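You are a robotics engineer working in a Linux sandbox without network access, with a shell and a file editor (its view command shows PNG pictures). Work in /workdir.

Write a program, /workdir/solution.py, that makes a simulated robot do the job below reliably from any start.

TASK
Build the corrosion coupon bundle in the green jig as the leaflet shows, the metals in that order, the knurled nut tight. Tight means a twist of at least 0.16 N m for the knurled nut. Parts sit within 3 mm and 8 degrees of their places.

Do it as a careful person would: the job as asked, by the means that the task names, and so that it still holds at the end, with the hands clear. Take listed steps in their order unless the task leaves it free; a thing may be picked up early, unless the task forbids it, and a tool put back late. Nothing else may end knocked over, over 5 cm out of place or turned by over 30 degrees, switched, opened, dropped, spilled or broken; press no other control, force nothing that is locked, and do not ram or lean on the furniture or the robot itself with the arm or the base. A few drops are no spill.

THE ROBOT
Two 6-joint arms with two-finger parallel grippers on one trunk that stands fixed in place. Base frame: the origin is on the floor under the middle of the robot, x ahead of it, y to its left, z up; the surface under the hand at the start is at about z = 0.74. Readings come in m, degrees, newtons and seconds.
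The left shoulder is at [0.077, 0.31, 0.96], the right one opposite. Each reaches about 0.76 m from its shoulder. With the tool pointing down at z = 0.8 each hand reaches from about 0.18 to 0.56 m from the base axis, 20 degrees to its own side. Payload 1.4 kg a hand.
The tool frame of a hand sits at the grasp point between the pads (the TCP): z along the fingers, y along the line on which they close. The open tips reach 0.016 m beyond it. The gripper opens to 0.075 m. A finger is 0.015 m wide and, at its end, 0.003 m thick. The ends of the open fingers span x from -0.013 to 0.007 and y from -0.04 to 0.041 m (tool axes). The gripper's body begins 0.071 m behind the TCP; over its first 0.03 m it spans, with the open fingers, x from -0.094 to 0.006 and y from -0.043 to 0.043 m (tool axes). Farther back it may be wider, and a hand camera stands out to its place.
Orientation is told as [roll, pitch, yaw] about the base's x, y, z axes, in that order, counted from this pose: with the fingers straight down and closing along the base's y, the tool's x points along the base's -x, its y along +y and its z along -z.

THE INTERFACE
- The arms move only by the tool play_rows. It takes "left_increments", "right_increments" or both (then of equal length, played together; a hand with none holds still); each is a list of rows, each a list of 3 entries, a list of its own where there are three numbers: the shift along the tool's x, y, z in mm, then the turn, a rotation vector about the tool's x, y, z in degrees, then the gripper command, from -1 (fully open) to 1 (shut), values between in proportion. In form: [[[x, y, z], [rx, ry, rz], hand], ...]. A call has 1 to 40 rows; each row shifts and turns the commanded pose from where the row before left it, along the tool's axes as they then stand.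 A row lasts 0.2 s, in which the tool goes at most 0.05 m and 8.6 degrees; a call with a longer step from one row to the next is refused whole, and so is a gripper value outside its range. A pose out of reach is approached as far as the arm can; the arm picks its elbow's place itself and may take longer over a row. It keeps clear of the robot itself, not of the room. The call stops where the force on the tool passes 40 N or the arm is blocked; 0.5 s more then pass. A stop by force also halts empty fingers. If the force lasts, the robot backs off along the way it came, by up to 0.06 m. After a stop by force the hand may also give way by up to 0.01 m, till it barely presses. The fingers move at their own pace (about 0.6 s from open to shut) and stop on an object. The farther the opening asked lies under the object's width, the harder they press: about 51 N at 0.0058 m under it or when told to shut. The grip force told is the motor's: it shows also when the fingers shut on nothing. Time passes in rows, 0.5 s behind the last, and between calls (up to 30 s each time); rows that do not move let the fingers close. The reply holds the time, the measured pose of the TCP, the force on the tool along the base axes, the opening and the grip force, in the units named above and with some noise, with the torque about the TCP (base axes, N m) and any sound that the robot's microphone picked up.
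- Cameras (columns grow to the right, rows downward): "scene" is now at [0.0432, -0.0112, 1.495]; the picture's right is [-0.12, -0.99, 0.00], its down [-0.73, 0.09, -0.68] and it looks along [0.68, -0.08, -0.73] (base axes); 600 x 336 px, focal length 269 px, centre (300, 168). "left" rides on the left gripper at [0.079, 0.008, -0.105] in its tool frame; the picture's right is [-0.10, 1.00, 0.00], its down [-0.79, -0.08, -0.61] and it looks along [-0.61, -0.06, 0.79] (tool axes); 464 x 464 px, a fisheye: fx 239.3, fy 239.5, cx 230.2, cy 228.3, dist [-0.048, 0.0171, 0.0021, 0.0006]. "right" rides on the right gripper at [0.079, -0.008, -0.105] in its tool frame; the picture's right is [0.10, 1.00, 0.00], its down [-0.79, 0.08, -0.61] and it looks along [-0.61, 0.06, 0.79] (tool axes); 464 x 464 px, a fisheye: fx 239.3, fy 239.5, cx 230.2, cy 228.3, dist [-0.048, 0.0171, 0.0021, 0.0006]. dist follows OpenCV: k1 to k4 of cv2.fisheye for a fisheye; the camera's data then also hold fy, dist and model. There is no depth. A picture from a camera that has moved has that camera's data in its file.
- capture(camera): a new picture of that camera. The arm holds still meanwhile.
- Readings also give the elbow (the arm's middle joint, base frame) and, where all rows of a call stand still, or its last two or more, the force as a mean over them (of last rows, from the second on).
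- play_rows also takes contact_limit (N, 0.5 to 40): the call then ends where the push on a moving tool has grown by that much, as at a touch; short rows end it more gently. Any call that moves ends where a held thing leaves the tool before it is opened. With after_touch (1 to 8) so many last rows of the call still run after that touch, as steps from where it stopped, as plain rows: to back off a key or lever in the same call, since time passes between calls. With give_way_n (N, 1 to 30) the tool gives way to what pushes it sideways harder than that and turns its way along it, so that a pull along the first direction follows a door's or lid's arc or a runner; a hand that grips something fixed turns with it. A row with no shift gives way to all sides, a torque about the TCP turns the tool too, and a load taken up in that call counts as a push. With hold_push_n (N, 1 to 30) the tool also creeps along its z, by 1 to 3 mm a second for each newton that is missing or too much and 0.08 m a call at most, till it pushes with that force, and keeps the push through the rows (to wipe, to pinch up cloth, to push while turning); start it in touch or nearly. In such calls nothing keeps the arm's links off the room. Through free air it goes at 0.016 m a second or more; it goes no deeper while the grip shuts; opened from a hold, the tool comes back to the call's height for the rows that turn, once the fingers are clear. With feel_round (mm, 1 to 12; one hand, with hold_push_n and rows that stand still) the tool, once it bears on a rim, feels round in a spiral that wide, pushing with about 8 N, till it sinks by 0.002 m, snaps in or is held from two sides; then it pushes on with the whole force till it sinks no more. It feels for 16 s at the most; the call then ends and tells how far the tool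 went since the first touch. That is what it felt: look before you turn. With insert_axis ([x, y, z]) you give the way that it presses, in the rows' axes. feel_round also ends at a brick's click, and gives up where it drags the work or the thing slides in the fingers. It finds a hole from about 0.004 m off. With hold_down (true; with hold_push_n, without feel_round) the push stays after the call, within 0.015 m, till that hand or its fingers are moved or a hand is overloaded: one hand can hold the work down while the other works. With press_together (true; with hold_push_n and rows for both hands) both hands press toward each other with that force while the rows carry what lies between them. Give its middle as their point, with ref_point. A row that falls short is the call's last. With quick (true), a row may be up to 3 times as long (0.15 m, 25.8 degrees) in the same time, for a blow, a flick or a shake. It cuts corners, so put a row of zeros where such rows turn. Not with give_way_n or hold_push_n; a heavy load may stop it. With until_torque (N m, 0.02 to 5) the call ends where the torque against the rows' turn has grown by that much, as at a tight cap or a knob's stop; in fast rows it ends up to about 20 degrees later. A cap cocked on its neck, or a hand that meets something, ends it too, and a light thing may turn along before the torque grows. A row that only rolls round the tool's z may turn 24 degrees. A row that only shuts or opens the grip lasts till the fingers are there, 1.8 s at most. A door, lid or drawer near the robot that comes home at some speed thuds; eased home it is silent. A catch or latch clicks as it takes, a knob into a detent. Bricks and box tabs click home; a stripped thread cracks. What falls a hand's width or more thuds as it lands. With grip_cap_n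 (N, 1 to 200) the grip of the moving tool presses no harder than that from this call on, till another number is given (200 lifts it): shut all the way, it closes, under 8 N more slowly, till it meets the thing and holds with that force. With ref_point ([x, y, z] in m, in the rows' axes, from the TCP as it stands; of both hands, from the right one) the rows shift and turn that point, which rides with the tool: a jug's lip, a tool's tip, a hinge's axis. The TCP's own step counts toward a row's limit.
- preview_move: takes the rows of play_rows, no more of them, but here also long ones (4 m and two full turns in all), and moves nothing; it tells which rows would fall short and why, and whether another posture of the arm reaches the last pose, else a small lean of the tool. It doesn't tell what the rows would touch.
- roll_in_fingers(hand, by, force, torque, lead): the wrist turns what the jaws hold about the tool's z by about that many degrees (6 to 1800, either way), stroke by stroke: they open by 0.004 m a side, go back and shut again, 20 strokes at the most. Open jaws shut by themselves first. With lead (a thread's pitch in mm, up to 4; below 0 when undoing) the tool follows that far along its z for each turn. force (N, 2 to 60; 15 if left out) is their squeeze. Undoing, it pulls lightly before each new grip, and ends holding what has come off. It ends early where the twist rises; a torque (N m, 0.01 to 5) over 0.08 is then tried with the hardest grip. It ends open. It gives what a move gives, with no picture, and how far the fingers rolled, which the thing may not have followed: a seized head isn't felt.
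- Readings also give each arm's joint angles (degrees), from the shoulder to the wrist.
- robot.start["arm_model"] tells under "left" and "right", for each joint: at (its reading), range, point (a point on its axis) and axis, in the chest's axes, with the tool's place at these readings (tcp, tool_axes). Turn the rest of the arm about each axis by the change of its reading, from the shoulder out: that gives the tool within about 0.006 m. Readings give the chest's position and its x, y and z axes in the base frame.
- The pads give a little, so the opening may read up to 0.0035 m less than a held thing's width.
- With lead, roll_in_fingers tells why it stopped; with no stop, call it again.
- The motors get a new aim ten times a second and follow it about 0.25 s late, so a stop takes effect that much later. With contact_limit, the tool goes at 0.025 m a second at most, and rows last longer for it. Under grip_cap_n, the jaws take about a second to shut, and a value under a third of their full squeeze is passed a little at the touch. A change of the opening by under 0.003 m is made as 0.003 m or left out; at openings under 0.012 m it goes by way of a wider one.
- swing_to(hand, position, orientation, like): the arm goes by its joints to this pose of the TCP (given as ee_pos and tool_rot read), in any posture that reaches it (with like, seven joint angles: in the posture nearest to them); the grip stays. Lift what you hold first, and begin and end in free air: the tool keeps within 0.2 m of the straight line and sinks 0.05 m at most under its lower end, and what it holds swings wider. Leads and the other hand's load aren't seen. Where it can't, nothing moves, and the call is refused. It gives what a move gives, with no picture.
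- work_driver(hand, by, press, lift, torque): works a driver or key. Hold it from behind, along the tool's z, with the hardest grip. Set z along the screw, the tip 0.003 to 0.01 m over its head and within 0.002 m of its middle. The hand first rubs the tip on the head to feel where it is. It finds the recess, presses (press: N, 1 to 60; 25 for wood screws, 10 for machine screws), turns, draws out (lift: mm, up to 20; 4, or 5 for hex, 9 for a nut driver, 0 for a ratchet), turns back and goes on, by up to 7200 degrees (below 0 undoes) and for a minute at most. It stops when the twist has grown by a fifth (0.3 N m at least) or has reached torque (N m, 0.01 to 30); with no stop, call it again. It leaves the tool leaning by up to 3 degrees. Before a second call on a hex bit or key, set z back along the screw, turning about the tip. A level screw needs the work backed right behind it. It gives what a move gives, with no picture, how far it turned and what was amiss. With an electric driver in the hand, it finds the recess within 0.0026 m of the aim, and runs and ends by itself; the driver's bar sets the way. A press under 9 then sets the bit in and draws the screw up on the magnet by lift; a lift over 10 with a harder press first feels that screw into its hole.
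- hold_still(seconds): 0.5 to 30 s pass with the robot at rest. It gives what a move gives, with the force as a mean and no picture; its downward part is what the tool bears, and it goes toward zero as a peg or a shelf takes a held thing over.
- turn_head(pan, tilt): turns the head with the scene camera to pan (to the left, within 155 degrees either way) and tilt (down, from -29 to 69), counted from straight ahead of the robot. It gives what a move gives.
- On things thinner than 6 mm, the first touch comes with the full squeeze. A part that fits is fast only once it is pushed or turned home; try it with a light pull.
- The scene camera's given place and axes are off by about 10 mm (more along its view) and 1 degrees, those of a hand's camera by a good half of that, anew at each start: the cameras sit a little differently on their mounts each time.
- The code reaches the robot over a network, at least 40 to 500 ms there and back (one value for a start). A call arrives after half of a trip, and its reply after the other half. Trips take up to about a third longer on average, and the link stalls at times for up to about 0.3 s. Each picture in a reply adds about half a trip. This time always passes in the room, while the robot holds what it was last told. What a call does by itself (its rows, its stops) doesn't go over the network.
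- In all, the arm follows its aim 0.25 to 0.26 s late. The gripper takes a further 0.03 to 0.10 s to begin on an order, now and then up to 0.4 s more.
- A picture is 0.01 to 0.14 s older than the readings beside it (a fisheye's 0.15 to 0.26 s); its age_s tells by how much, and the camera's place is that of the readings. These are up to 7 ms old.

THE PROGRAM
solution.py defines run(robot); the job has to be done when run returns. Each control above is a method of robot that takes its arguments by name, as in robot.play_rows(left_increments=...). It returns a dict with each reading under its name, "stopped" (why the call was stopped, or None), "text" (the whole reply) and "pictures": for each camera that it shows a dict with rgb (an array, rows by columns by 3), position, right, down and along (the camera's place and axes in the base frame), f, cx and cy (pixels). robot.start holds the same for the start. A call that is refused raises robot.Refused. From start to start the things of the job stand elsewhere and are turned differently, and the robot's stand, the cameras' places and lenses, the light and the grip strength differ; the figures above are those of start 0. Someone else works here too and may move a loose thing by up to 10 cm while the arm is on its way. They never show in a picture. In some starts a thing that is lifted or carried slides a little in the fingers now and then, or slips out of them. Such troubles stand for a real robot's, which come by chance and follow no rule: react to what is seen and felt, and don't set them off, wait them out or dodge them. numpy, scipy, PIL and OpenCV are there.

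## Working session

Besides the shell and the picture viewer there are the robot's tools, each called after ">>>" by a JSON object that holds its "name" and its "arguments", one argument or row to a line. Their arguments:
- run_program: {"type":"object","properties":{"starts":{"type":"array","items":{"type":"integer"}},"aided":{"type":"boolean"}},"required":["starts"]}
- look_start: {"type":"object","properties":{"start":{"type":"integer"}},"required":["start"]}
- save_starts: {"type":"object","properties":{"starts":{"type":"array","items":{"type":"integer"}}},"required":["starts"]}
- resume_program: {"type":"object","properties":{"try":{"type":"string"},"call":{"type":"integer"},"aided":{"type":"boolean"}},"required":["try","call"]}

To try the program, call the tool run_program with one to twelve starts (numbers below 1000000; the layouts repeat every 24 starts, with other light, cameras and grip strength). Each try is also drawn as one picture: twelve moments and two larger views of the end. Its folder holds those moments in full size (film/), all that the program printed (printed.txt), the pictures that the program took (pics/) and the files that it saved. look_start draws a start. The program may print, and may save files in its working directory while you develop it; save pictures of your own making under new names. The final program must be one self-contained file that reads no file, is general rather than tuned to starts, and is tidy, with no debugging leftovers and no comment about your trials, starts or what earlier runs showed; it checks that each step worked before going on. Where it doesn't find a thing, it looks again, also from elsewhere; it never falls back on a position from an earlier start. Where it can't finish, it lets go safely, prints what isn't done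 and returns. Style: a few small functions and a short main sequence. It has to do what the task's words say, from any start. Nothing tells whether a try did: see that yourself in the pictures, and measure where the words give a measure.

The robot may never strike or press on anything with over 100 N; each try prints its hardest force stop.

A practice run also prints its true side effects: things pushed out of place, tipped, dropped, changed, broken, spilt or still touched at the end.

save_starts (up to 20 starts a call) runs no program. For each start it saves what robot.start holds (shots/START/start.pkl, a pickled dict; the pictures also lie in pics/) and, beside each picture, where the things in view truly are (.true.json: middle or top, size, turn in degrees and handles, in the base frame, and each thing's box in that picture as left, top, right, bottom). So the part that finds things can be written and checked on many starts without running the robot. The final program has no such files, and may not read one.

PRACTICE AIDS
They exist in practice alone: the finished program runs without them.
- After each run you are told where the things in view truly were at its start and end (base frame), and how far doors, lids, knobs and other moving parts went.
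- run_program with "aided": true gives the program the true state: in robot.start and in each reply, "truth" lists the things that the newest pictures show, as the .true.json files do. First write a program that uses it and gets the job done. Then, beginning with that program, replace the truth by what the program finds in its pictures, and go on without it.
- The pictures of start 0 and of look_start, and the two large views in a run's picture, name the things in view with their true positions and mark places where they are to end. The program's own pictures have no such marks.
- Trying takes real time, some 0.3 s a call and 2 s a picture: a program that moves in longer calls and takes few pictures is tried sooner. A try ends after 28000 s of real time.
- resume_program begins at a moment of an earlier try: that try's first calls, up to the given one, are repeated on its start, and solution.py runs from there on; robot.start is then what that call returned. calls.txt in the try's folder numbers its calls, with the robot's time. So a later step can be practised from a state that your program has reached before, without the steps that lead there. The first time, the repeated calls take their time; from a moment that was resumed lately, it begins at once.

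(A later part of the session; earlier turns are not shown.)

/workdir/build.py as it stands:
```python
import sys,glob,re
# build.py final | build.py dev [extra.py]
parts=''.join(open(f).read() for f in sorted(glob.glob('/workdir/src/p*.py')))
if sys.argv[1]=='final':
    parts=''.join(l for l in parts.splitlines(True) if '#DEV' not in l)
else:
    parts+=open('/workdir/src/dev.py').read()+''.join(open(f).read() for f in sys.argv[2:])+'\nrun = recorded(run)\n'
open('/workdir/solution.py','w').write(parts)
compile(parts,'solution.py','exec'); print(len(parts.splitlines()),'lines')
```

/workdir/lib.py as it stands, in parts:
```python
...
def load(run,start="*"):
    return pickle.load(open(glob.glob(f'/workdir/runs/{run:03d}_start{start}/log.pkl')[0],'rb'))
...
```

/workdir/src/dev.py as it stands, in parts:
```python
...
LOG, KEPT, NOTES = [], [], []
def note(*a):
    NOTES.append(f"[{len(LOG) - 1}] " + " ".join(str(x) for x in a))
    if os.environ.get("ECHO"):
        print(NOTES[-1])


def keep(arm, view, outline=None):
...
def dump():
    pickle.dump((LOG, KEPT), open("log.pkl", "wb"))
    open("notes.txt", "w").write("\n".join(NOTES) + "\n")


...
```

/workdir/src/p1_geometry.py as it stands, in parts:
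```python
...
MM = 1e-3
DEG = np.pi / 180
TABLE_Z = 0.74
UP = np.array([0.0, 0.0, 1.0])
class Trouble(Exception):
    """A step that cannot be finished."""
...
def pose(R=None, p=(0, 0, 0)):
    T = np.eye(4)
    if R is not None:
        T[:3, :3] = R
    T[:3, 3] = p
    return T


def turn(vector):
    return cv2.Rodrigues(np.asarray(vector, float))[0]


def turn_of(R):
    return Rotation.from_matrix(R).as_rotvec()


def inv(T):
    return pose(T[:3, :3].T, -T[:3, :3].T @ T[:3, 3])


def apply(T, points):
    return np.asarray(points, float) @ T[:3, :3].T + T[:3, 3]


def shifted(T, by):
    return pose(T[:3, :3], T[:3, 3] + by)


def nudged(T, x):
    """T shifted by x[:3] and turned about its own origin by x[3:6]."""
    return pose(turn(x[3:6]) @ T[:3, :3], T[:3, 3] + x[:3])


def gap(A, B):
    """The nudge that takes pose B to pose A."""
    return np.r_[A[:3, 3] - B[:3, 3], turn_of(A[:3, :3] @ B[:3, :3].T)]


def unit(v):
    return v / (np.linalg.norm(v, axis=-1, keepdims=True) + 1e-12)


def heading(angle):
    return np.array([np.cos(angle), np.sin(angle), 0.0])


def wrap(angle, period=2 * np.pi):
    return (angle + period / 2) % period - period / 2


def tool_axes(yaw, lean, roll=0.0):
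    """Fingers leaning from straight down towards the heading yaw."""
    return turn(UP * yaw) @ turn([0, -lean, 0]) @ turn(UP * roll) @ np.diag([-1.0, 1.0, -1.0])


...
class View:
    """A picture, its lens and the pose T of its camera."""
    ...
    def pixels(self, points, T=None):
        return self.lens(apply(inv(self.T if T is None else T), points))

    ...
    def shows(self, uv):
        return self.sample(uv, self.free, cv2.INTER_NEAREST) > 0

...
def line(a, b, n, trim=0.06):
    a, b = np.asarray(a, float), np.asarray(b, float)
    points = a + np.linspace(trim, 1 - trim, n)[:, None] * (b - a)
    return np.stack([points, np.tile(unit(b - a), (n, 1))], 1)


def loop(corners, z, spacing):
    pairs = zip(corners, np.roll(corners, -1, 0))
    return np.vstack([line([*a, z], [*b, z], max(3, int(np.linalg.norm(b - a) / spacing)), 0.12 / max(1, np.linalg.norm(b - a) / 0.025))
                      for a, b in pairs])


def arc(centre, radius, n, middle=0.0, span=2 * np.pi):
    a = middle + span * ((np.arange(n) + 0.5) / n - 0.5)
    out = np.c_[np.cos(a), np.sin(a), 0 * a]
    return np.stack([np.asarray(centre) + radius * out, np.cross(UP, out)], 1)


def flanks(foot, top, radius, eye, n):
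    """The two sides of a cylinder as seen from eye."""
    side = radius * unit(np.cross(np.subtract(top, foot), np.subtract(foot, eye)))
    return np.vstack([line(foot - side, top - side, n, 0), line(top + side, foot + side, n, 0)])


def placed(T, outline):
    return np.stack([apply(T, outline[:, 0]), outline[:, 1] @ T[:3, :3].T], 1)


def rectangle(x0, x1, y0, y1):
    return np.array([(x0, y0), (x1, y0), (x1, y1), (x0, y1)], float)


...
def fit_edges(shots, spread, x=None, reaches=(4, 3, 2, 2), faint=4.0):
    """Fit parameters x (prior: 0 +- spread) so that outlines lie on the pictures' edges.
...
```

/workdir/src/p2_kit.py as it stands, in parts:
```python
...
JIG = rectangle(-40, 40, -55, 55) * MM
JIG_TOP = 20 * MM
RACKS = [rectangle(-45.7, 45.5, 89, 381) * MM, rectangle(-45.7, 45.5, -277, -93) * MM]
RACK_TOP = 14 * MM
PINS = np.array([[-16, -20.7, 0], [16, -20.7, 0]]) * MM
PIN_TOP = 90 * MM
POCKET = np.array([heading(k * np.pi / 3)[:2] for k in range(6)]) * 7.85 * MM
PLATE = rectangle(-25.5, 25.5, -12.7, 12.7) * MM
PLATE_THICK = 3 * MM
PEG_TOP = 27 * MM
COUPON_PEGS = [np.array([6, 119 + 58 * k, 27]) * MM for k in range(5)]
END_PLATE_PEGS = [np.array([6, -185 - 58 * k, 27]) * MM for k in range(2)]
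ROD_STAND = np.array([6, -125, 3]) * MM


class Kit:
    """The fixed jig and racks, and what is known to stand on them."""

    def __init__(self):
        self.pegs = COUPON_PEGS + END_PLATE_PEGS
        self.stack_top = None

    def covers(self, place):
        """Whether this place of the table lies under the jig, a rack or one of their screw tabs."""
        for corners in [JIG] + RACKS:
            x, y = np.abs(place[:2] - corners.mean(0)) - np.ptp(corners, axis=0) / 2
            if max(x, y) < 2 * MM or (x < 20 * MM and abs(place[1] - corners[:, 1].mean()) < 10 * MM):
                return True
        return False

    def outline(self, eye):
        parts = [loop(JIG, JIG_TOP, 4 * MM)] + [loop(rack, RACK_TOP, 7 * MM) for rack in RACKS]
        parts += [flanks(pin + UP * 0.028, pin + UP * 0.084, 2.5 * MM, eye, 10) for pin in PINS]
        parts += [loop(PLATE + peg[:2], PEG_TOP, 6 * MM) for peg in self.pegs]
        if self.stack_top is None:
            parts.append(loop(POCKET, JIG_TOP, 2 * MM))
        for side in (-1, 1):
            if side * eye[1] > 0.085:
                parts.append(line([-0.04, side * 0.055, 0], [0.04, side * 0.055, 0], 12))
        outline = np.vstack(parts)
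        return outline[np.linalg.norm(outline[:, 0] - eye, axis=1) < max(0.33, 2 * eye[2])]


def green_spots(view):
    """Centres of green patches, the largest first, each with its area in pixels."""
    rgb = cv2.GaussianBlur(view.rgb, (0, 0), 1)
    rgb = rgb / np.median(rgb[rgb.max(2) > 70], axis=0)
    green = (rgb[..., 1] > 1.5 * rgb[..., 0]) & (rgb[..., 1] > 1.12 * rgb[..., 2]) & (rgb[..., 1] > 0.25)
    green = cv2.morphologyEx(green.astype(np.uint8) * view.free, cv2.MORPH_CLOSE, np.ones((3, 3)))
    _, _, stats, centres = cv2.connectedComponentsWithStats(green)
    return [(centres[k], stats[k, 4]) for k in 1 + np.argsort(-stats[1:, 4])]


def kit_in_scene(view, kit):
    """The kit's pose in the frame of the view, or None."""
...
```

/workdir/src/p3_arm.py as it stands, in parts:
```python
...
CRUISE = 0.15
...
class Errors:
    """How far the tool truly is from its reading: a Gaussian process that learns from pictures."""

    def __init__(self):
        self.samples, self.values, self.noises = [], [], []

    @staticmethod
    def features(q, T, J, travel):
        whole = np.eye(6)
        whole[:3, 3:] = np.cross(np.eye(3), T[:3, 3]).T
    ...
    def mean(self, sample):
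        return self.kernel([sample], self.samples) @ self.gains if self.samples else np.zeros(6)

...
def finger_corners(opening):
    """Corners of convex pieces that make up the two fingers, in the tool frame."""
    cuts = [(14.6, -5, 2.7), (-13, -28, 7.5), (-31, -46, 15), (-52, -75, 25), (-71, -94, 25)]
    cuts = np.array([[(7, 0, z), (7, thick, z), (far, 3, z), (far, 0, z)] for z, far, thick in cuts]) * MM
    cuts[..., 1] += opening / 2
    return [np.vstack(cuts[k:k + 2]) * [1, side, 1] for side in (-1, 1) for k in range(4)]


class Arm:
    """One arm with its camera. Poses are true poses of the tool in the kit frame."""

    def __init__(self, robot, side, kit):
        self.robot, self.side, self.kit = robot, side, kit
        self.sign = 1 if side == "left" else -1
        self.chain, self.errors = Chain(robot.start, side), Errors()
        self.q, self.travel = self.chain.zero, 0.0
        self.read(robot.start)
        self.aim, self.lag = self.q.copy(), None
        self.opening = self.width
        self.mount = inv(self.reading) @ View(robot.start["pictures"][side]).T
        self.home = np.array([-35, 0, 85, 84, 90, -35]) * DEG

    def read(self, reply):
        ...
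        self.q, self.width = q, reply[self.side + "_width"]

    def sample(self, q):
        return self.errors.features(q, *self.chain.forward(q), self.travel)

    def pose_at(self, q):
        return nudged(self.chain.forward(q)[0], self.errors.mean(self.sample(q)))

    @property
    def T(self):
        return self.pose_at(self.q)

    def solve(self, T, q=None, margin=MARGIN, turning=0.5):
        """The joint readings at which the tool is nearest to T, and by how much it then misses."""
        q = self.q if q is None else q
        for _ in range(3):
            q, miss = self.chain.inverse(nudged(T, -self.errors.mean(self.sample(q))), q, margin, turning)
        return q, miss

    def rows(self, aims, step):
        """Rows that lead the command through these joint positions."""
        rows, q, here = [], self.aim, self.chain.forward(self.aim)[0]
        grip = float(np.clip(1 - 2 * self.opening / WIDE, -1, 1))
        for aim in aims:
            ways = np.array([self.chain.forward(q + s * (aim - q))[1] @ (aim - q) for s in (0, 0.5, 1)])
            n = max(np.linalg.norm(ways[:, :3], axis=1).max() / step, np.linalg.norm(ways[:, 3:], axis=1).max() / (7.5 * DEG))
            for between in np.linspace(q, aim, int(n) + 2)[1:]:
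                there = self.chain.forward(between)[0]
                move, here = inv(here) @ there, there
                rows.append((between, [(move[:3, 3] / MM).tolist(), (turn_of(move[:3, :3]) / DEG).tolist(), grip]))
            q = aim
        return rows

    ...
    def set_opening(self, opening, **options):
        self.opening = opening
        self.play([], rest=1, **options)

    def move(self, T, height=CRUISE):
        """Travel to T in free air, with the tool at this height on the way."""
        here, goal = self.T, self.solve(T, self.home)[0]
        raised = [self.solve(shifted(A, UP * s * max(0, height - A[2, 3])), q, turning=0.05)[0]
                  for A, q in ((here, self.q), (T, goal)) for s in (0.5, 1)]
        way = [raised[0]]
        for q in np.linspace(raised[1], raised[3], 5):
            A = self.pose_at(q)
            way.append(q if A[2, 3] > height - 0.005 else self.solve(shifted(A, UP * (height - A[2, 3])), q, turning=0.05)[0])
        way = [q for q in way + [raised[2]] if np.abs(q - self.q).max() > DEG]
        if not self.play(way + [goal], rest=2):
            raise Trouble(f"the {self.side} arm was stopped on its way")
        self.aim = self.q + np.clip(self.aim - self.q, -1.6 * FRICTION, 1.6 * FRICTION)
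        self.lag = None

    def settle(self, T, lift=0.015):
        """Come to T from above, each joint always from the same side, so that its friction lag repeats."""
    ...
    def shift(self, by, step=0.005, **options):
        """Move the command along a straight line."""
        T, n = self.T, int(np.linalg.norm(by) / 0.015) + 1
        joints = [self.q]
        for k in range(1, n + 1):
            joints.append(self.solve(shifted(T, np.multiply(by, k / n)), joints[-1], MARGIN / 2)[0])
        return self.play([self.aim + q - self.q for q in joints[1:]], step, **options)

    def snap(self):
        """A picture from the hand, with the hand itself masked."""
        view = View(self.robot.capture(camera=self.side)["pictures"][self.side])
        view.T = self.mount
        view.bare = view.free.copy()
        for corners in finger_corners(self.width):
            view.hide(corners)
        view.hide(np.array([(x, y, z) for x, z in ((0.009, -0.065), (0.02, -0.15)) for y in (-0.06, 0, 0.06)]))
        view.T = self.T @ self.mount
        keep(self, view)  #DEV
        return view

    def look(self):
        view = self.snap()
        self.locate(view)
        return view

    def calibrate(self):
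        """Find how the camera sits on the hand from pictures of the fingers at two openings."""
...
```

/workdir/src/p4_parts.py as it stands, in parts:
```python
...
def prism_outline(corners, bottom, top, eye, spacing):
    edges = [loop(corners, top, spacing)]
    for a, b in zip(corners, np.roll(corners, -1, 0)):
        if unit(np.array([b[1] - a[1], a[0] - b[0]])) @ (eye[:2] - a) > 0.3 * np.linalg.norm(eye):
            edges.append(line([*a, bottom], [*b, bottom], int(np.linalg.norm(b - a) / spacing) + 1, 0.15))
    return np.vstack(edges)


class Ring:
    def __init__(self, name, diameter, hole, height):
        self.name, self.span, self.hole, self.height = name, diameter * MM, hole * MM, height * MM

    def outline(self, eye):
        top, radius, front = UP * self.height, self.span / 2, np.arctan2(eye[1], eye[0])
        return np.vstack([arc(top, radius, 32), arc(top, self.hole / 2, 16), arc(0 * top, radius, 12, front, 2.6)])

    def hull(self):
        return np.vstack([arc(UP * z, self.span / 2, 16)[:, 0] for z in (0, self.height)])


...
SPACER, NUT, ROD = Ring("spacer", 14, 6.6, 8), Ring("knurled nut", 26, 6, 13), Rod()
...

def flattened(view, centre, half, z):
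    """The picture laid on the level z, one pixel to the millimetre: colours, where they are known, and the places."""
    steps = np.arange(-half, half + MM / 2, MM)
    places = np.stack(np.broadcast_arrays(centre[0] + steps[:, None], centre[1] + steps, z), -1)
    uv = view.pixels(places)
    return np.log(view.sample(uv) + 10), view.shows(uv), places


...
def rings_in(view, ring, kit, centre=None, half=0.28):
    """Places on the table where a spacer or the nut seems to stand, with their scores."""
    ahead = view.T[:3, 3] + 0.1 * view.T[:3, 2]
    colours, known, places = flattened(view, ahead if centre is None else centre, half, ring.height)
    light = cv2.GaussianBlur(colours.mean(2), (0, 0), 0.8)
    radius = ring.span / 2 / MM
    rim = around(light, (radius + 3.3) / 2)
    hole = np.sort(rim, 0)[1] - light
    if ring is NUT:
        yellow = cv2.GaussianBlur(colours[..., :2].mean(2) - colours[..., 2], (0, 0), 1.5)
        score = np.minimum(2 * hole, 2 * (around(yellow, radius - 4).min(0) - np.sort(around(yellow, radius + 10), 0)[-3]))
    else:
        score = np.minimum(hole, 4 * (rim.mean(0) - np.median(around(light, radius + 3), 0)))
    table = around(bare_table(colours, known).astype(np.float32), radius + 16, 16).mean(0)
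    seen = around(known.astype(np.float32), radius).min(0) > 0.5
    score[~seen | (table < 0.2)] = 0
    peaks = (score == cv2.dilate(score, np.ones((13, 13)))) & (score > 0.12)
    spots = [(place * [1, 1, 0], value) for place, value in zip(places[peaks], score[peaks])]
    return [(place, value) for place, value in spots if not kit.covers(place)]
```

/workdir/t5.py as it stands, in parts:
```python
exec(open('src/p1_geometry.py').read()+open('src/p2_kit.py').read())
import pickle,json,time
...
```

```bash
cd /workdir; ls -l --time-style=full-iso runs/008_start*/log.pkl | awk '{print $7,$9}'; python - <<'EOF'
s=open('src/p2_kit.py').read()
a=s.index("PLATE = rectangle"); b=s.index("def green_spots")
s=s[:a]+'''PLATE = rectangle(-25.5, 25.5, -12.7, 12.7) * MM
COUPON_PEGS = [np.array([6, 119 + 58 * k, 24]) * MM for k in range(5)]
END_PLATE_PEGS = [np.array([6, -185 - 58 * k, 24]) * MM for k in range(2)]
ROD_STAND = np.array([6, -125, 3]) * MM
POCKET_FLOOR = 8 * MM
ROD_TOP = 102 * MM


def box(corners, top, bottom=0.0):
    return [[*corners.min(0)[:2], bottom], [*corners.max(0)[:2], top]]


class Kit:
    """The fixed jig and racks, the parts that lie about, and those built in so far."""

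    def __init__(self):
        self.loose, self.built = [], []
        self.pegs = COUPON_PEGS + END_PLATE_PEGS

    def covers(self, place):
        """Whether this place of the table lies under the jig, a rack or one of their screw tabs."""
        for corners in [JIG] + RACKS:
            x, y = np.abs(place[:2] - corners.mean(0)) - np.ptp(corners, axis=0) / 2
            if max(x, y) < 2 * MM or (x < 20 * MM and abs(place[1] - corners[:, 1].mean()) < 10 * MM):
                return True
        return False

    def clearance(self, points, but=()):
        """The least distance of the points from anything on the table, below 0 if inside."""
        square = rectangle(-1, 1, -1, 1) * MM
        boxes = [box(JIG, JIG_TOP)] + [box(rack, RACK_TOP) for rack in RACKS]
        boxes += [box(square * [62, 9] + [0, corners[:, 1].mean()], 4 * MM) for corners in [JIG] + RACKS]
        boxes += [box(square * 2.3 + pin[:2], PIN_TOP) for pin in PINS]
        boxes += [box(square * [20, 8] + peg[:2], peg[2] - 4 * MM) for peg in COUPON_PEGS + END_PLATE_PEGS]
        hulls = [apply(part.P, part.hull()) for part in self.loose + self.built if part not in but]
        boxes = np.array(boxes + [box(hull, hull[:, 2].max(), hull[:, 2].min()) for hull in hulls])
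        outside = np.maximum(boxes[:, :1] - points, points - boxes[:, 1:])
        return (np.linalg.norm(np.maximum(outside, 0), axis=2) + np.minimum(outside.max(2), 0)).min()

    def outline(self, eye):
        edges = [loop(JIG, JIG_TOP, 4 * MM)] + [loop(rack, RACK_TOP, 7 * MM) for rack in RACKS]
        edges += [flanks(pin + UP * 0.028, pin + UP * 0.084, 2.5 * MM, eye, 10) for pin in PINS]
        edges += [loop(PLATE + peg[:2], peg[2] + 3 * MM, 6 * MM) for peg in self.pegs]
        for side in (-1, 1):
            if side * eye[1] > 0.085:
                edges.append(line([-0.04, side * 0.055, 0], [0.04, side * 0.055, 0], 12))
        outline = np.vstack(edges)
        return outline[np.linalg.norm(outline[:, 0] - eye, axis=1) < max(0.33, 2 * eye[2])]


'''+s[b:]
open('src/p2_kit.py','w').write(s)

s=open('src/p4_parts.py').read()
a=s.index("class Ring:"); b=s.index("def flattened")
s=s[:a]+'''class Part:
    """P is where it is. The fingers close across its span, their tips this high above its underside."""
    tips = 0.0

    def __init__(self, place, name=None):
        self.P, self.name = pose(None, place), name or self.name

    def fit(self, view, P, spread, reaches=(5, 3, 2, 2)):
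        """Refine a pose within spread (mm along, mrad about its own axes); also tells how well it then fits."""
        outline = self.outline(apply(inv(P), view.T[:3, 3]))
        x, _, share = fit_edges([(view, lambda x: placed(P @ nudged(np.eye(4), x), outline))],
                                np.array(spread) * MM, reaches=reaches, faint=2.5)
        note("fit", self.name, round(share, 2), x / MM)  #DEV
        keep(None, view, placed(P @ nudged(np.eye(4), x), outline))  #DEV
        return P @ nudged(np.eye(4), x), share


class Ring(Part):
    def outline(self, eye):
        top, radius, front = UP * self.height, self.span / 2, np.arctan2(eye[1], eye[0])
        return np.vstack([arc(top, radius, 32), arc(top, self.hole / 2, 16), arc(0 * top, radius, 12, front, 2.6)])

    def hull(self):
        return np.vstack([arc(UP * z, self.span / 2, 16)[:, 0] for z in (0, self.height)])


class Spacer(Ring):
    name, span, hole, height = "spacer", 14 * MM, 6.6 * MM, 8 * MM


class Nut(Ring):
    name, span, hole, height = "knurled nut", 26 * MM, 6 * MM, 13 * MM


class Plate(Part):
    span, height, tips = 51 * MM, 3 * MM, -2.5 * MM

    def outline(self, eye):
        return np.vstack([prism_outline(PLATE, 0, self.height, eye, 2 * MM), arc(UP * self.height, 3.3 * MM, 14)])

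    def hull(self):
        return np.vstack([np.c_[PLATE, np.full(4, z)] for z in (0, self.height)] + [loop(PLATE, 0, 4 * MM)[:, 0]])


class Rod(Part):
    name, span, height, tips = "tie rod", 6 * MM, 94 * MM, 72 * MM

    def outline(self, eye):
        head = loop(POCKET * 0.955, 12 * MM, 1.2 * MM)
        behind = unit(head[:, 0, :2]) @ unit(eye[:2]) < -0.88
        return np.vstack([head[~behind], flanks(UP * 0.02, UP * 0.09, self.span / 2, eye, 16)])

    def hull(self):
        return np.vstack([arc(UP * z, self.span / 2, 4, np.pi / 4)[:, 0] for z in np.linspace(0, self.height, 20)])


class RodTip(Part):
    """The free end of the rod that stands in the jig; its origin is on the end face."""
    name = "rod tip"

    def outline(self, eye):
        back = np.arctan2(-eye[1], -eye[0])
        return np.vstack([arc([0, 0, 0], 2 * MM, 8, back, 2.4), flanks(-UP * 0.012, -UP * 0.0015, 3 * MM, eye, 8)])


'''+s[b:]
s=s.replace("if ring is NUT:","if ring is Nut:")
s=s.replace("""    spots = [(place * [1, 1, 0], value) for place, value in zip(places[peaks], score[peaks])]
    return [(place, value) for place, value in spots if not kit.covers(place)]
""","""    rings = [ring(place * [1, 1, 0]) for place in places[peaks] if not kit.covers(place)]
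    for part in rings:
        part.P, part.share = part.fit(view, part.P, (2, 2, 0.5, 1, 1, 1), (2, 2))
    return [part for part in rings if part.share > 0.62]
""").replace('"""Places on the table where a spacer or the nut seems to stand, with their scores."""','"""The spacers, or nuts, that stand on the table in this view."""')
open('src/p4_parts.py','w').write(s)

s=open('src/p3_arm.py').read()
s=s.replace('''class Arm:
''','''def hand_points(opening):
    """Points on the fingers, the gripper's body and its camera, in the tool frame."""
    blocks = [np.array([(x, y * half, z) for z in zs for x, y in rectangle(*xs, -1, 1)]) * MM
              for xs, half, zs in (((-97, 10), 62, (-69, -110)), ((10, 98), 24, (-95, -135)))]
    points = []
    for corners in finger_corners(opening) + blocks:
        rims = np.vstack(np.linspace(corners.reshape(2, 4, 3), np.roll(corners.reshape(2, 4, 3), 1, 1), 10).swapaxes(1, 2))
        points.append(np.vstack(np.linspace(rims[:, 0], rims[:, 1], 8)))
    return np.vstack(points)


class Arm:
''')
s=s.replace('''    def sample(self, q):''','''    @property
    def push(self):
        """The upward force on the tool, friction included."""
        return self.reply[self.side + "_contact_force"][2]

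    def sample(self, q):''')
s=s.replace('''    def rows(self, aims, step):''','''    def reaches(self, T):
        return self.solve(T, self.home)[1] < 0.5 * MM

    def bearing(self, place):
        """The heading from the shoulder to a place."""
        x, y, _ = place - apply(self.chain.frame, self.chain.points[0])
        return np.arctan2(y, x)

    def over_table(self, x, y, z, yaw, lean):
        """A pose given in the base frame, with y and yaw (degrees) counted to this arm's own side."""
        return self.chain.frame @ pose(tool_axes(self.sign * yaw * DEG, lean * DEG), [x, self.sign * y, TABLE_Z + z])

    def rows(self, aims, step):''')
s=s.replace("self.solve(T, self.home)[0]\n        raised","self.solve(T, self.solve(T, self.home)[0], turning=0.05)[0]\n        raised")
s=s.replace("        self.opening = self.width\n","        self.opening, self.held, self.grip = self.width, None, None\n")
s=s.replace("""        view.T = self.T @ self.mount
        keep(self, view)  #DEV""","""        view.T = self.T @ self.mount
        keep(self, view)  #DEV""")
open('src/p3_arm.py','w').write(s)
EOF
cat > src/p5_task.py <<'EOF'


# ---------------------------------------------------------------- finding things

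ORDER = ["copper", "lead", "brass", "iron", "aluminium"]
LOOKOUTS = [(0.43, 0.11, 0.17, -15, 0), (0.55, 0.10, 0.17, -15, 27), (0.57, 0.36, 0.17, 5, 25), (0.43, 0.42, 0.17, 10, 0)]


class Mislaid(Exception):
    """A part is not where it was thought to be."""


def find_kit(robot, arms, kit):
    """Find the jig and racks with the head camera and make theirs the frame of both arms."""
    picture = robot.start["pictures"]["scene"]
    for pan in (0, -25, 25, None):
        view = View(picture)
        view.T[2, 3] -= TABLE_Z
        found = kit_in_scene(view, kit)
        if found is not None:
            for arm in arms:
                arm.chain.frame = inv(found) @ arm.chain.frame
            return
        if pan is not None:
            robot.turn_head(pan=pan, tilt=55)
            picture = robot.capture(camera="scene")["pictures"]["scene"]
    raise Trouble("the jig was not found")


def take_stock(view, kit):
    """Add the spacers and the nut in this view to the known loose parts."""
    for part in rings_in(view, Spacer, kit) + rings_in(view, Nut, kit):
        if all(np.linalg.norm((part.P - known.P)[:2, 3]) > 12 * MM for known in kit.loose):
            note("stock", part.name, part.P[:3, 3] / MM)  #DEV
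            kit.loose.append(part)


def survey(arms, kit, lookouts=LOOKOUTS):
    views = []
    for arm in arms:
        for lookout in lookouts:
            use(arm, arms).move(arm.over_table(*lookout))
            views.append(arm.look())
            take_stock(views[-1], kit)
    return views


def name_coupons(views):
    """Tell the metals on the pegs apart by their colours against the white rack."""
    colours = []
    for peg in COUPON_PEGS:
        metal = peg + np.array([(x, y, 3) for x in (-18, -10, 10, 18) for y in (-7, 0, 7)]) * MM
        rack = peg + np.array([(x, y, -10) for x in (-15, 0, 15) for y in (-29, 29)]) * MM
        colours.append(np.median([np.subtract(*(np.median(np.log(view.sample(view.pixels(spots)) + 10), 0) for spots in (metal, rack)))
                                  for view in views if view.shows(view.pixels(metal)).all()], 0))
    red, green, blue = np.transpose(colours)
    note("colours", (red - green) * 100, (green - blue) * 100, green * 100)  #DEV
    left, coupons = list(range(5)), {}
    for name, mark in (("copper", red - green), ("brass", green - blue), ("iron", -green), ("lead", -green), ("aluminium", green)):
        best = max(left, key=lambda k: mark[k])
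        left.remove(best)
        coupons[name] = Plate(COUPON_PEGS[best], name + " coupon")
    return coupons


def find_again(arm, part, kit):
    """Look at a part from close by and bring its pose up to date."""
    view, before = arm.look(), part.P
    if isinstance(part, Ring):
        near = rings_in(view, type(part), kit, part.P[:3, 3], 0.1)
        near = [ring for ring in near if np.linalg.norm((ring.P - part.P)[:2, 3]) < 15 * MM]
        if not near:
            raise Mislaid
        part.P = part.fit(view, near[0].P, (2, 2, 1.5, 1, 1, 1), (2, 2))[0]
    else:
        P, share = part.fit(view, part.P, (1.5, 1.5, 0.3, 3, 3, 40))
        if share < 0.45:
            raise Mislaid
        part.P = P if isinstance(part, Plate) else before


# ---------------------------------------------------------------- planning a grasp

TIP = np.array([6.5, 0, 14.6]) * MM
FINGER_ROOM = 5 * MM
STEEPEST = 33 * DEG


def yaw_of(P):
    return np.arctan2(P[1, 0], P[0, 0])


def grasp(part, place, yaw, lean):
    """The tool's pose for holding a part that is at this place."""
    R = tool_axes(yaw, lean)
    tips = max(part.tips, -place[2]) if part.tips else 0
    behind = (5 if tips else 5 - lean / (10 * DEG)) * MM
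    return pose(R, place + UP * tips - heading(yaw) * behind - R @ TIP)


def room(kit, part, T, spare=FINGER_ROOM):
    """How far the opened hand at T stays from everything but this part."""
    points = apply(T, hand_points(part.span + 2 * spare))
    behind = points[np.linalg.norm(points - T[:3, 3], axis=1) > 0.05]
    return min(kit.clearance(points, [part]), behind[:, 2].min() + 4 * MM)


def best_grasp(arm, kit, part, place, yaws, lean, over=0.0):
    """Of these headings the one that suits the arm best, with its cost; the cost is infinite if none does."""
    best = (np.inf, None)
    offs = sorted((abs(wrap(yaw - arm.bearing(place))), wrap(yaw)) for yaw in yaws)
    for off, yaw in offs:
        cost = 0.08 * off / DEG
        T = grasp(part, place, yaw, lean)
        if cost < best[0] and off < 115 * DEG and arm.reaches(shifted(T, UP * over)):
            free = room(kit, part, T)
            best = min(best, (cost + 5 * max(0, 6 - free / MM) + (np.inf if free < 0 else 0), yaw), key=lambda b: b[0])
    return best


def headings(part):
    if isinstance(part, Plate):
        return yaw_of(part.P) + np.array([-0.5, 0.5]) * np.pi
    return np.arange(-180, 180, 15) * DEG


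def plan_to_jig(arms, kit, part):
    """The best way for one arm to take a part and hold it over the jig: cost, arm, lean and the two headings."""
    best = (np.inf,)
    for lean in np.arange(6 * DEG, STEEPEST + 0.01, 3 * DEG):
        for arm in arms:
            if lean / DEG > best[0]:
                continue
            cost, yaw = best_grasp(arm, kit, part, part.P[:3, 3], headings(part), lean)
            if cost < np.inf:
                yaws = {Plate: [0], Rod: yaw - yaw_of(part.P) + np.arange(6) * np.pi / 3}.get(type(part), headings(part))
                more, end_yaw = best_grasp(arm, kit, part, mouth(part) + UP * 0.003, yaws, lean, 0.015)
                best = min(best, (lean / DEG + cost + more, arm, lean, yaw, end_yaw), key=lambda b: b[0])
    return best


def plan_to_middle(arms, kit, part):
    """The best way to take a part to a free place that both arms reach: cost, arm, lean, heading and that place."""
    grid = [apply(arms[0].chain.frame, [x, y, TABLE_Z]) * [1, 1, 0] for x in (0.36, 0.33, 0.39) for y in np.arange(-0.12, 0.13, 0.03)]
    middle = grid[4]
    place = max(grid, key=lambda p: min(kit.clearance(p + [[0, 0, 0.005], [-0.06, 0, 0.03]], [part]), 0.06) - 0.1 * np.linalg.norm(p - middle))
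    best = (np.inf,)
    for lean in np.arange(6 * DEG, 53 * DEG, 3 * DEG):
        for arm in arms:
            if lean / DEG < best[0]:
                cost, yaw = best_grasp(arm, kit, part, part.P[:3, 3], headings(part), lean)
                best = min(best, (lean / DEG + cost, arm, lean, yaw, place), key=lambda b: b[0])
    return best


# ---------------------------------------------------------------- handling

def use(arm, arms):
    """Send the other arm home, out of this one's way."""
    for other in arms:
        if other is not arm and np.abs(other.q - other.home).max() > 5 * DEG:
            other.move(other.pose_at(other.home))
    return arm


def touch_down(arm, most=0.012):
    """Lower the hand in small steps till something bears it."""
    limit = np.clip(arm.resting_push, 1, 3) + 3
    for _ in range(int(most / 0.002)):
        if arm.push > limit:
            break
        arm.shift(-UP * 0.002, 0.002)
    return arm.push > limit


def pick_up(arm, kit, part, yaw, lean):
    def target():
        return grasp(part, part.P[:3, 3], yaw_of(part.P) + turned if isinstance(part, Plate) else yaw, lean)

    turned = np.pi / 2 * np.sign(wrap(yaw - yaw_of(part.P)))
    arm.opening = part.span + 2 * FINGER_ROOM
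    arm.move(shifted(target(), UP * 0.05))
    find_again(arm, part, kit)
    over = UP * (min(part.height - part.tips, 0.013) + 0.003)
    for _ in range(4):
        arm.settle(shifted(target(), over))
        find_again(arm, part, kit)
        note("hover", gap(arm.T, shifted(target(), over)) / MM)  #DEV
        if np.linalg.norm((arm.T - target())[:2, 3]) < 2 * MM:
            break
    arm.resting_push = arm.push
    arm.shift(target()[:3, 3] - arm.T[:3, 3], 0.003)
    on_table = part.P[2, 3] < 8 * MM and not isinstance(part, Rod)
    if on_table:
        touch_down(arm)
    arm.set_opening(0)
    note("gripped", arm.width / MM, arm.push, apply(arm.T, TIP) / MM, part.P[:3, 3] / MM, lean / DEG)  #DEV
    if abs(arm.width + 1.2 * MM - part.span) > 2.5 * MM:
        arm.set_opening(part.span + 2 * FINGER_ROOM)
        arm.shift(UP * 0.04)
        raise Mislaid
    view = arm.look()
    note("tip", apply(arm.T, TIP) / MM)  #DEV
    P = part.P.copy()
    if isinstance(part, Ring):
        P[:3, :3] = turn(UP * yaw)
    if on_table:
        P[2, 3] = apply(arm.T, TIP)[2]
    arm.grip = inv(arm.T) @ P
    arm.grip[1, 3] = 0
    arm.held = part
    check_hold(arm, view, 0.1 if isinstance(part, Rod) else 1)
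    kit.loose.remove(part)
    kit.pegs = [peg for peg in kit.pegs if np.linalg.norm(peg - part.P[:3, 3]) > 0.01]
    arm.shift(UP * 0.025)


def check_hold(arm, view, play=1.0):
    """Measure how the part lies in the fingers; returns its pose."""
    part = arm.held
    if abs(arm.width + 1.2 * MM - part.span) > 2.5 * MM:
        raise Mislaid
    P, share = part.fit(view, arm.T @ arm.grip, np.array([1.5, 1.5, 0.1, 10, 10, 40]) * play)
    arm.grip = inv(arm.T) @ P
    return P


def let_go(arm, spare=FINGER_ROOM):
    part, arm.held = arm.held, None
    part.P = arm.T @ arm.grip
    arm.set_opening(part.span + 2 * spare)


def put_down(arm, kit, place, lean):
    """Lay the held part on the table, to be taken up again with the fingers heading straight ahead."""
    part = arm.held
    T = grasp(part, place, 0.0, lean)
    arm.move(shifted(T, UP * 0.03))
    arm.look()
    arm.settle(shifted(T, UP * 0.006))
    arm.resting_push = arm.push
    touch_down(arm, 0.02)
    let_go(arm)
    part.P = pose(turn(UP * yaw_of(part.P)), part.P[:3, 3] * [1, 1, 0])
    kit.loose.append(part)
    arm.shift(UP * 0.025)


def mouth(part):
    """Where a part's origin is as it begins to enter the pocket or to go over the rod."""
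    return UP * (JIG_TOP if isinstance(part, Rod) else ROD_TOP)


def enter(arm, kit, yaw, depth):
    """Bring the held part into the pocket or onto the rod, at least this deep."""
    part, aim = arm.held, mouth(arm.held)
    turned = yaw + yaw_of(arm.T @ arm.grip) - yaw_of(arm.T @ pose(tool_axes(0, 0)))
    period = {Rod: np.pi / 3, Plate: np.pi}.get(type(part))
    if period:
        turned -= wrap(turned - np.pi / 2 * isinstance(part, Plate), period)

    def hand_for(place):
        return pose(turn(UP * turned), place) @ inv(arm.grip)

    arm.move(hand_for(aim + UP * 0.022), CRUISE + max(0, part.tips - 0.02))
    view = arm.look()
    check_hold(arm, view)
    if not isinstance(part, Rod):
        aim = RodTip(aim).fit(view, pose(None, aim), (1.5, 1.5, 0.1, 10, 10, 1), (4, 2, 2))[0][:3, 3]
    for attempt in range(8):
        for _ in range(3):
            arm.settle(hand_for(aim + UP * 0.003))
            P = check_hold(arm, arm.look())
            note("over", (P[:3, 3] - aim) / MM, turn_of(P[:3, :3] @ turn(-UP * turned)) / MM)  #DEV
            if np.linalg.norm(P[:2, 3] - aim[:2]) < 0.8 * MM:
                break
        arm.resting_push = arm.push
        arm.shift(aim - UP * 0.002 - P[:3, 3], 0.002)
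        blocked = touch_down(arm, depth)
        P = arm.T @ arm.grip
        note("entered", attempt, blocked, (P[:3, 3] - aim) / MM, arm.push)  #DEV
        if aim[2] - P[2, 3] > depth - 2 * MM:
            return
        note("blocked", (check_hold(arm, arm.look())[:3, 3] - aim) / MM)  #DEV
    raise Trouble(f"the {part.name} would not go in")


def build_in(arm, kit, yaw):
    """Put the held part in its place in the bundle."""
    part = arm.held
    seat = POCKET_FLOOR if isinstance(part, Rod) else JIG_TOP + sum(below.height for below in kit.built[1:])
    enter(arm, kit, yaw, 0.006)
    T, down = arm.T, (arm.T @ arm.grip)[2, 3] - seat - 2 * MM
    stack, kit.built = kit.built, kit.built[1:]
    drops = np.arange(0, down, 0.002)
    tight = [drop for drop in drops if kit.clearance(apply(shifted(T, -UP * drop), hand_points(part.span + 6 * MM))) < 2 * MM]
    kit.built = stack
    down = min(tight + [down])
    note("lowering", down / MM, ((T @ arm.grip)[2, 3] - seat - down) / MM)  #DEV
    arm.shift(-UP * max(down, 0.0005), 0.004, contact_limit=8)
    note("lowered", (arm.T @ arm.grip)[:3, 3] / MM, seat / MM, arm.push)  #DEV
    let_go(arm, 3 * MM)
    arm.shift(UP * (ROD_TOP + 0.012 - apply(arm.T, TIP)[2]), 0.012, rest=2)
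    view = arm.look()
    part.P, share = part.fit(view, pose(turn(UP * yaw_of(part.P)), UP * seat), (1, 1, 0.3, 5, 5, 50))
    note("SEATED", part.name, round(share, 2))  #DEV
    kit.built.append(part)


def fetch(arms, kit, choose):
    """Take up the part, of those that choose offers, that is easiest to bring to the jig."""
    for _ in range(6):
        plans = [(plan_to_jig(arms, kit, part), part) for part in choose()]
        if not plans:
            raise Trouble("a part was not found")
        plan, part = min(plans, key=lambda plan: plan[0][0])
        try:
            if plan[0] < np.inf:
                cost, arm, lean, yaw, end_yaw = plan
                note("PLAN", part.name, part.P[:3, 3] / MM, arm.side, round(cost), np.degrees([lean, yaw, end_yaw]))  #DEV
                pick_up(use(arm, arms), kit, part, yaw, lean)
                return arm, end_yaw
            cost, arm, lean, yaw, place = plan_to_middle(arms, kit, part)
            note("FERRY", part.name, part.P[:3, 3] / MM, arm.side, round(cost), np.degrees([lean, yaw]), place / MM)  #DEV
            pick_up(use(arm, arms), kit, part, yaw, lean)
            put_down(arm, kit, place, lean)
        except Mislaid:
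            raise Trouble("mislaid")
    raise Trouble("a part could not be taken up")


def prepare(robot, arms, kit):
    for arm in arms:
        arm.move(arm.pose_at(arm.home))
    find_kit(robot, arms, kit)
    for arm in arms:
        for reach in (0.26, 0.3, 0.22):
            arm.move(arm.over_table(reach, 0.32, 0.13, 20, 0), 0.13)
            if arm.calibrate():
                break
        else:
            raise Trouble(f"the {arm.side} camera does not show the fingers")
    return name_coupons(survey(arms, kit))


def run(robot):
    kit = Kit()
    arms = [Arm(robot, side, kit) for side in ("left", "right")]
    coupons = prepare(robot, arms, kit)
    ends = [Plate(peg, "end plate") for peg in END_PLATE_PEGS]
    rod = Rod(ROD_STAND)
    kit.loose += [rod] + ends + list(coupons.values())
    steps = [rod, ends[0], Spacer] + [step for metal in ORDER for step in (coupons[metal], Spacer)] + [ends[1]]
    for step in steps:
        checkpoint(arms, kit, steps, step)  #DEV
        arm, yaw = fetch(arms, kit, lambda: [part for part in kit.loose if step in (part, type(part))])
        build_in(arm, kit, yaw)
    checkpoint(arms, kit, steps, None)  #DEV
EOF
cat >> src/dev.py <<'EOF'


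def freeze(o, seen):
    if isinstance(o, (Arm, Chain, Errors, Kit, Part)):
        if id(o) not in seen:
            seen[id(o)] = None
            seen[id(o)] = (type(o).__name__, {k: freeze(v, seen) for k, v in o.__dict__.items() if k not in ("robot", "reply")})
        return {"__ref": id(o)}
    if isinstance(o, type): return {"__type": o.__name__}
    if isinstance(o, list): return [freeze(x, seen) for x in o]
    return o


def checkpoint(*state):
    seen = {}
    root = freeze(list(state), seen)
    pickle.dump((root, seen), open(f"cp_{len(LOG) - 1}.pkl", "wb"))
    note("CHECKPOINT", round([l for l in LOG if "t" in l[2]][-1][2]["t"]))
    open("notes.txt", "w").write("\n".join(NOTES) + "\n")


def restore(path, robot):
    root, seen = pickle.load(open(path, "rb"))
    objs = {k: object.__new__(globals()[v[0]]) for k, v in seen.items()}
    def thaw(o):
        if isinstance(o, dict) and "__ref" in o: return objs[o["__ref"]]
        if isinstance(o, dict) and "__type" in o: return globals()[o["__type"]]
        if isinstance(o, list): return [thaw(x) for x in o]
        return o
    for k, v in seen.items():
        objs[k].__dict__.update({n: thaw(x) for n, x in v[1].items()})
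        if isinstance(objs[k], Arm): objs[k].robot = robot
    return thaw(root)
EOF
python build.py dev
```

```text
17:48:40.570691275 runs/008_start1/log.pkl
17:48:52.378058427 runs/008_start13/log.pkl
17:48:40.522057993 runs/008_start18/log.pkl
17:48:37.898057898 runs/008_start19/log.pkl
17:48:52.922222469 runs/008_start4/log.pkl
17:48:40.606057997 runs/008_start9/log.pkl
1233 lines
```

>>> {"name": "run_program", "arguments": {
  "starts": [0]
}}

```text
start 0: the program ran to its end; ended at 172 s after 82 calls; force stops 0; side effects: none; picture: runs/012_start0/film.png
truly, at the start (base frame, m): tie rod middle [0.511, -0.175, 0.79], turned -90.0 degrees; end plate middle [0.511, -0.235, 0.766], turned 0.0 degrees; copper coupon middle [0.511, 0.185, 0.766], turned 0.0 degrees; spacer middle [0.444, -0.38, 0.744], turned -129.0 degrees; lead coupon middle [0.511, 0.069, 0.766], turned 0.0 degrees; spacer middle [0.42, -0.276, 0.744], turned -74.0 degrees; brass coupon middle [0.511, 0.301, 0.766], turned 0.0 degrees; iron coupon middle [0.511, 0.127, 0.766], turned 0.0 degrees; spacer middle [0.409, -0.002, 0.744], turned -167.0 degrees; aluminium coupon middle [0.511, 0.243, 0.766], turned 0.0 degrees; end plate middle [0.511, -0.293, 0.766], turned 0.0 degrees; knurled nut middle [0.591, -0.136, 0.746], turned -152.0 degrees
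truly, at the end (base frame, m): tie rod middle [0.505, -0.05, 0.795], turned -90.0 degrees; end plate middle [0.505, -0.05, 0.762], turned -91.0 degrees; copper coupon middle [0.511, 0.185, 0.766], turned 0.0 degrees; spacer middle [0.444, -0.38, 0.744], turned -129.0 degrees; lead coupon middle [0.511, 0.069, 0.766], turned 0.0 degrees; spacer middle [0.42, -0.276, 0.744], turned -74.0 degrees; brass coupon middle [0.511, 0.301, 0.766], turned 0.0 degrees; spacer middle [0.676, 0.159, 0.744], turned -156.0 degrees; iron coupon middle [0.511, 0.127, 0.766], turned 0.0 degrees; spacer middle [0.409, -0.002, 0.744], turned -167.0 degrees; aluminium coupon middle [0.511, 0.243, 0.766], turned 0.0 degrees; spacer middle [0.632, -0.058, 0.744], turned 57.0 degrees; end plate middle [0.511, -0.293, 0.766], turned 0.0 degrees; knurled nut middle [0.591, -0.136, 0.746], turned -152.0 degrees
Traceback (most recent call last):
  File "solution.py", line 1106, in fetch
    pick_up(use(arm, arms), kit, part, yaw, lean)
    ~~~~~~~^^^^^^^^^^^^^^^^^^^^^^^^^^^^^^^^^^^^^^
  File "solution.py", line 972, in pick_up
    find_again(arm, part, kit)
    ~~~~~~~~~~^^^^^^^^^^^^^^^^
  File "solution.py", line 858, in find_again
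    raise Mislaid
<run_path>.Mislaid

During handling of the above exception, another exception occurred:

Traceback (most recent call last):
  File "solution.py", line 1191, in run
    f(Recorder(robot))
    ~^^^^^^^^^^^^^^^^^
  File "solution.py", line 1141, in run
    arm, yaw = fetch(arms, kit, lambda: [part for part in kit.loose if step in (part, type(part))])
               ~~~~~^^^^^^^^^^^^^^^^^^^^^^^^^^^^^^^^^^^^^^^^^^^^^^^^^^^^^^^^^^^^^^^^^^^^^^^^^^^^^^^
  File "solution.py", line 1113, in fetch
    raise Trouble("mislaid")
<run_path>.Trouble: mislaid

calls 83 real s 136 cpu 24
```

```bash
cd /workdir; grep -v "locate\|fit" runs/012_start0/notes.txt | cut -c1-200 | head -150
```

```text
[7] mount 0.99 [ 1.5 -1.3  1.2 -6.5  2.3 -1.9]
[12] mount 1.0 [-2.8 -2.8 -0.2 -2.5 -7.1 -1.6]
[15] stock spacer [-95.5  47.2   0. ]
[15] stock spacer [126.5  -7.8   0. ]
[17] stock spacer [171.  209.2  -0.1]
[17] stock knurled nut [ 85.9 -85.6   0.1]
[24] stock spacer [ -84.8 -226.6   -0. ]
[24] stock spacer [ -60.4 -329.9   -0. ]
[28] stock spacer [  94.5 -408.8   -0.1]
[30] colours [-4.3 -2.9 49.4 -8.2 10.3] [-10.  -10.2  42.6  -6.9  53. ] [ -40.3 -115.7  -44.9   11.6  -14.9]
[30] CHECKPOINT 64
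[30] PLAN tie rod [   6. -125.    3.] right 16 [15. 15. 15.]
[34] hover [-0.2 -0.9 -2.  -1.1  0.4 -6.1]
[36] gripped 4.8 3.5 [   2.2 -126.1   74.8] [   6. -125.    3.] 14.999999999999998
[37] tip [   2.2 -126.    74.6]
[42] over [-3.4 -2.  -0.1] [-7.8 12.2 -1.9]
[44] over [1.1 0.1 1.1] [ -6.5  -4.7 -11.7]
[46] over [ 0.3 -0.1  0.5] [  3.4  -0.3 -14.6]
[50] entered 0 False [ 0.1 -0.3 -5.9] 1.0
[50] lowering 4.0535906197595954 2.0
[51] lowered [-0.2 -0.3 11.2] 8.0 1.5
[54] SEATED tie rod 0.81
[54] CHECKPOINT 102
[54] PLAN end plate [   6. -185.   24.] right 27 [18. 90.  0.]
[58] hover [ 0.1  1.1 -2.4 -6.6 -2.2  0.6]
[60] gripped 49.599999999999994 5.3 [   6.6 -189.5   20.6] [   5.9 -184.5   23.7] 18.0
[61] tip [   6.4 -188.8   20.3]
[66] over [ 2.2  1.7 -0.1] [ 0.4 -8.1 -4.5]
[68] over [-2.1 -0.7  0. ] [-7.9 10.7 -2. ]
[70] over [-2.7 -0.7  0.3] [ 1.4 10.8  2.3]
[74] entered 0 False [ 0.9  1.  -4.1] 1.0
[74] lowering 74.0 3.9269247207666806
[75] lowered [ 0.6  0.3 24.8] 20.0 2.0
[78] SEATED end plate 0.79
[78] CHECKPOINT 148
[78] PLAN spacer [ -60.4 -329.9   -0. ] right 18 [ 18. -15.  30.]
[82] Traceback (most recent call last):
  File "solution.py", line 1106, in fetch
    pick_up(use(arm, arms), kit, part, yaw, lean)
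    ~~~~~~~^^^^^^^^^^^^^^^^^^^^^^^^^^^^^^^^^^^^^^
  File "solution.py", line 972, in pick_up
    find_again(arm, part, kit)
    ~~~~~~~~~~^^^^^^^^^^^^^^^^
  File "solution.py", line 858, in find_again
    raise Mislaid
<run_path>.Mislaid

During handling of the above exception, another exception occurred:

Traceback (most recent call last):
  File "solution.py", line 1191, in run
    f(Recorder(robot))
    ~^^^^^^^^^^^^^^^^^
  File "solution.py", line 1141, in run
    arm, yaw = fetch(arms, kit, lambda: [part for part in kit.loose if step in (part, type(part))])
               ~~~~~^^^^^^^^^^^^^^^^^^^^^^^^^^^^^^^^^^^^^^^^^^^^^^^^^^^^^^^^^^^^^^^^^^^^^^^^^^^^^^^
  File "solution.py", line 1113, in fetch
    raise Trouble("mislaid")
<run_path>.Trouble: mislaid
```

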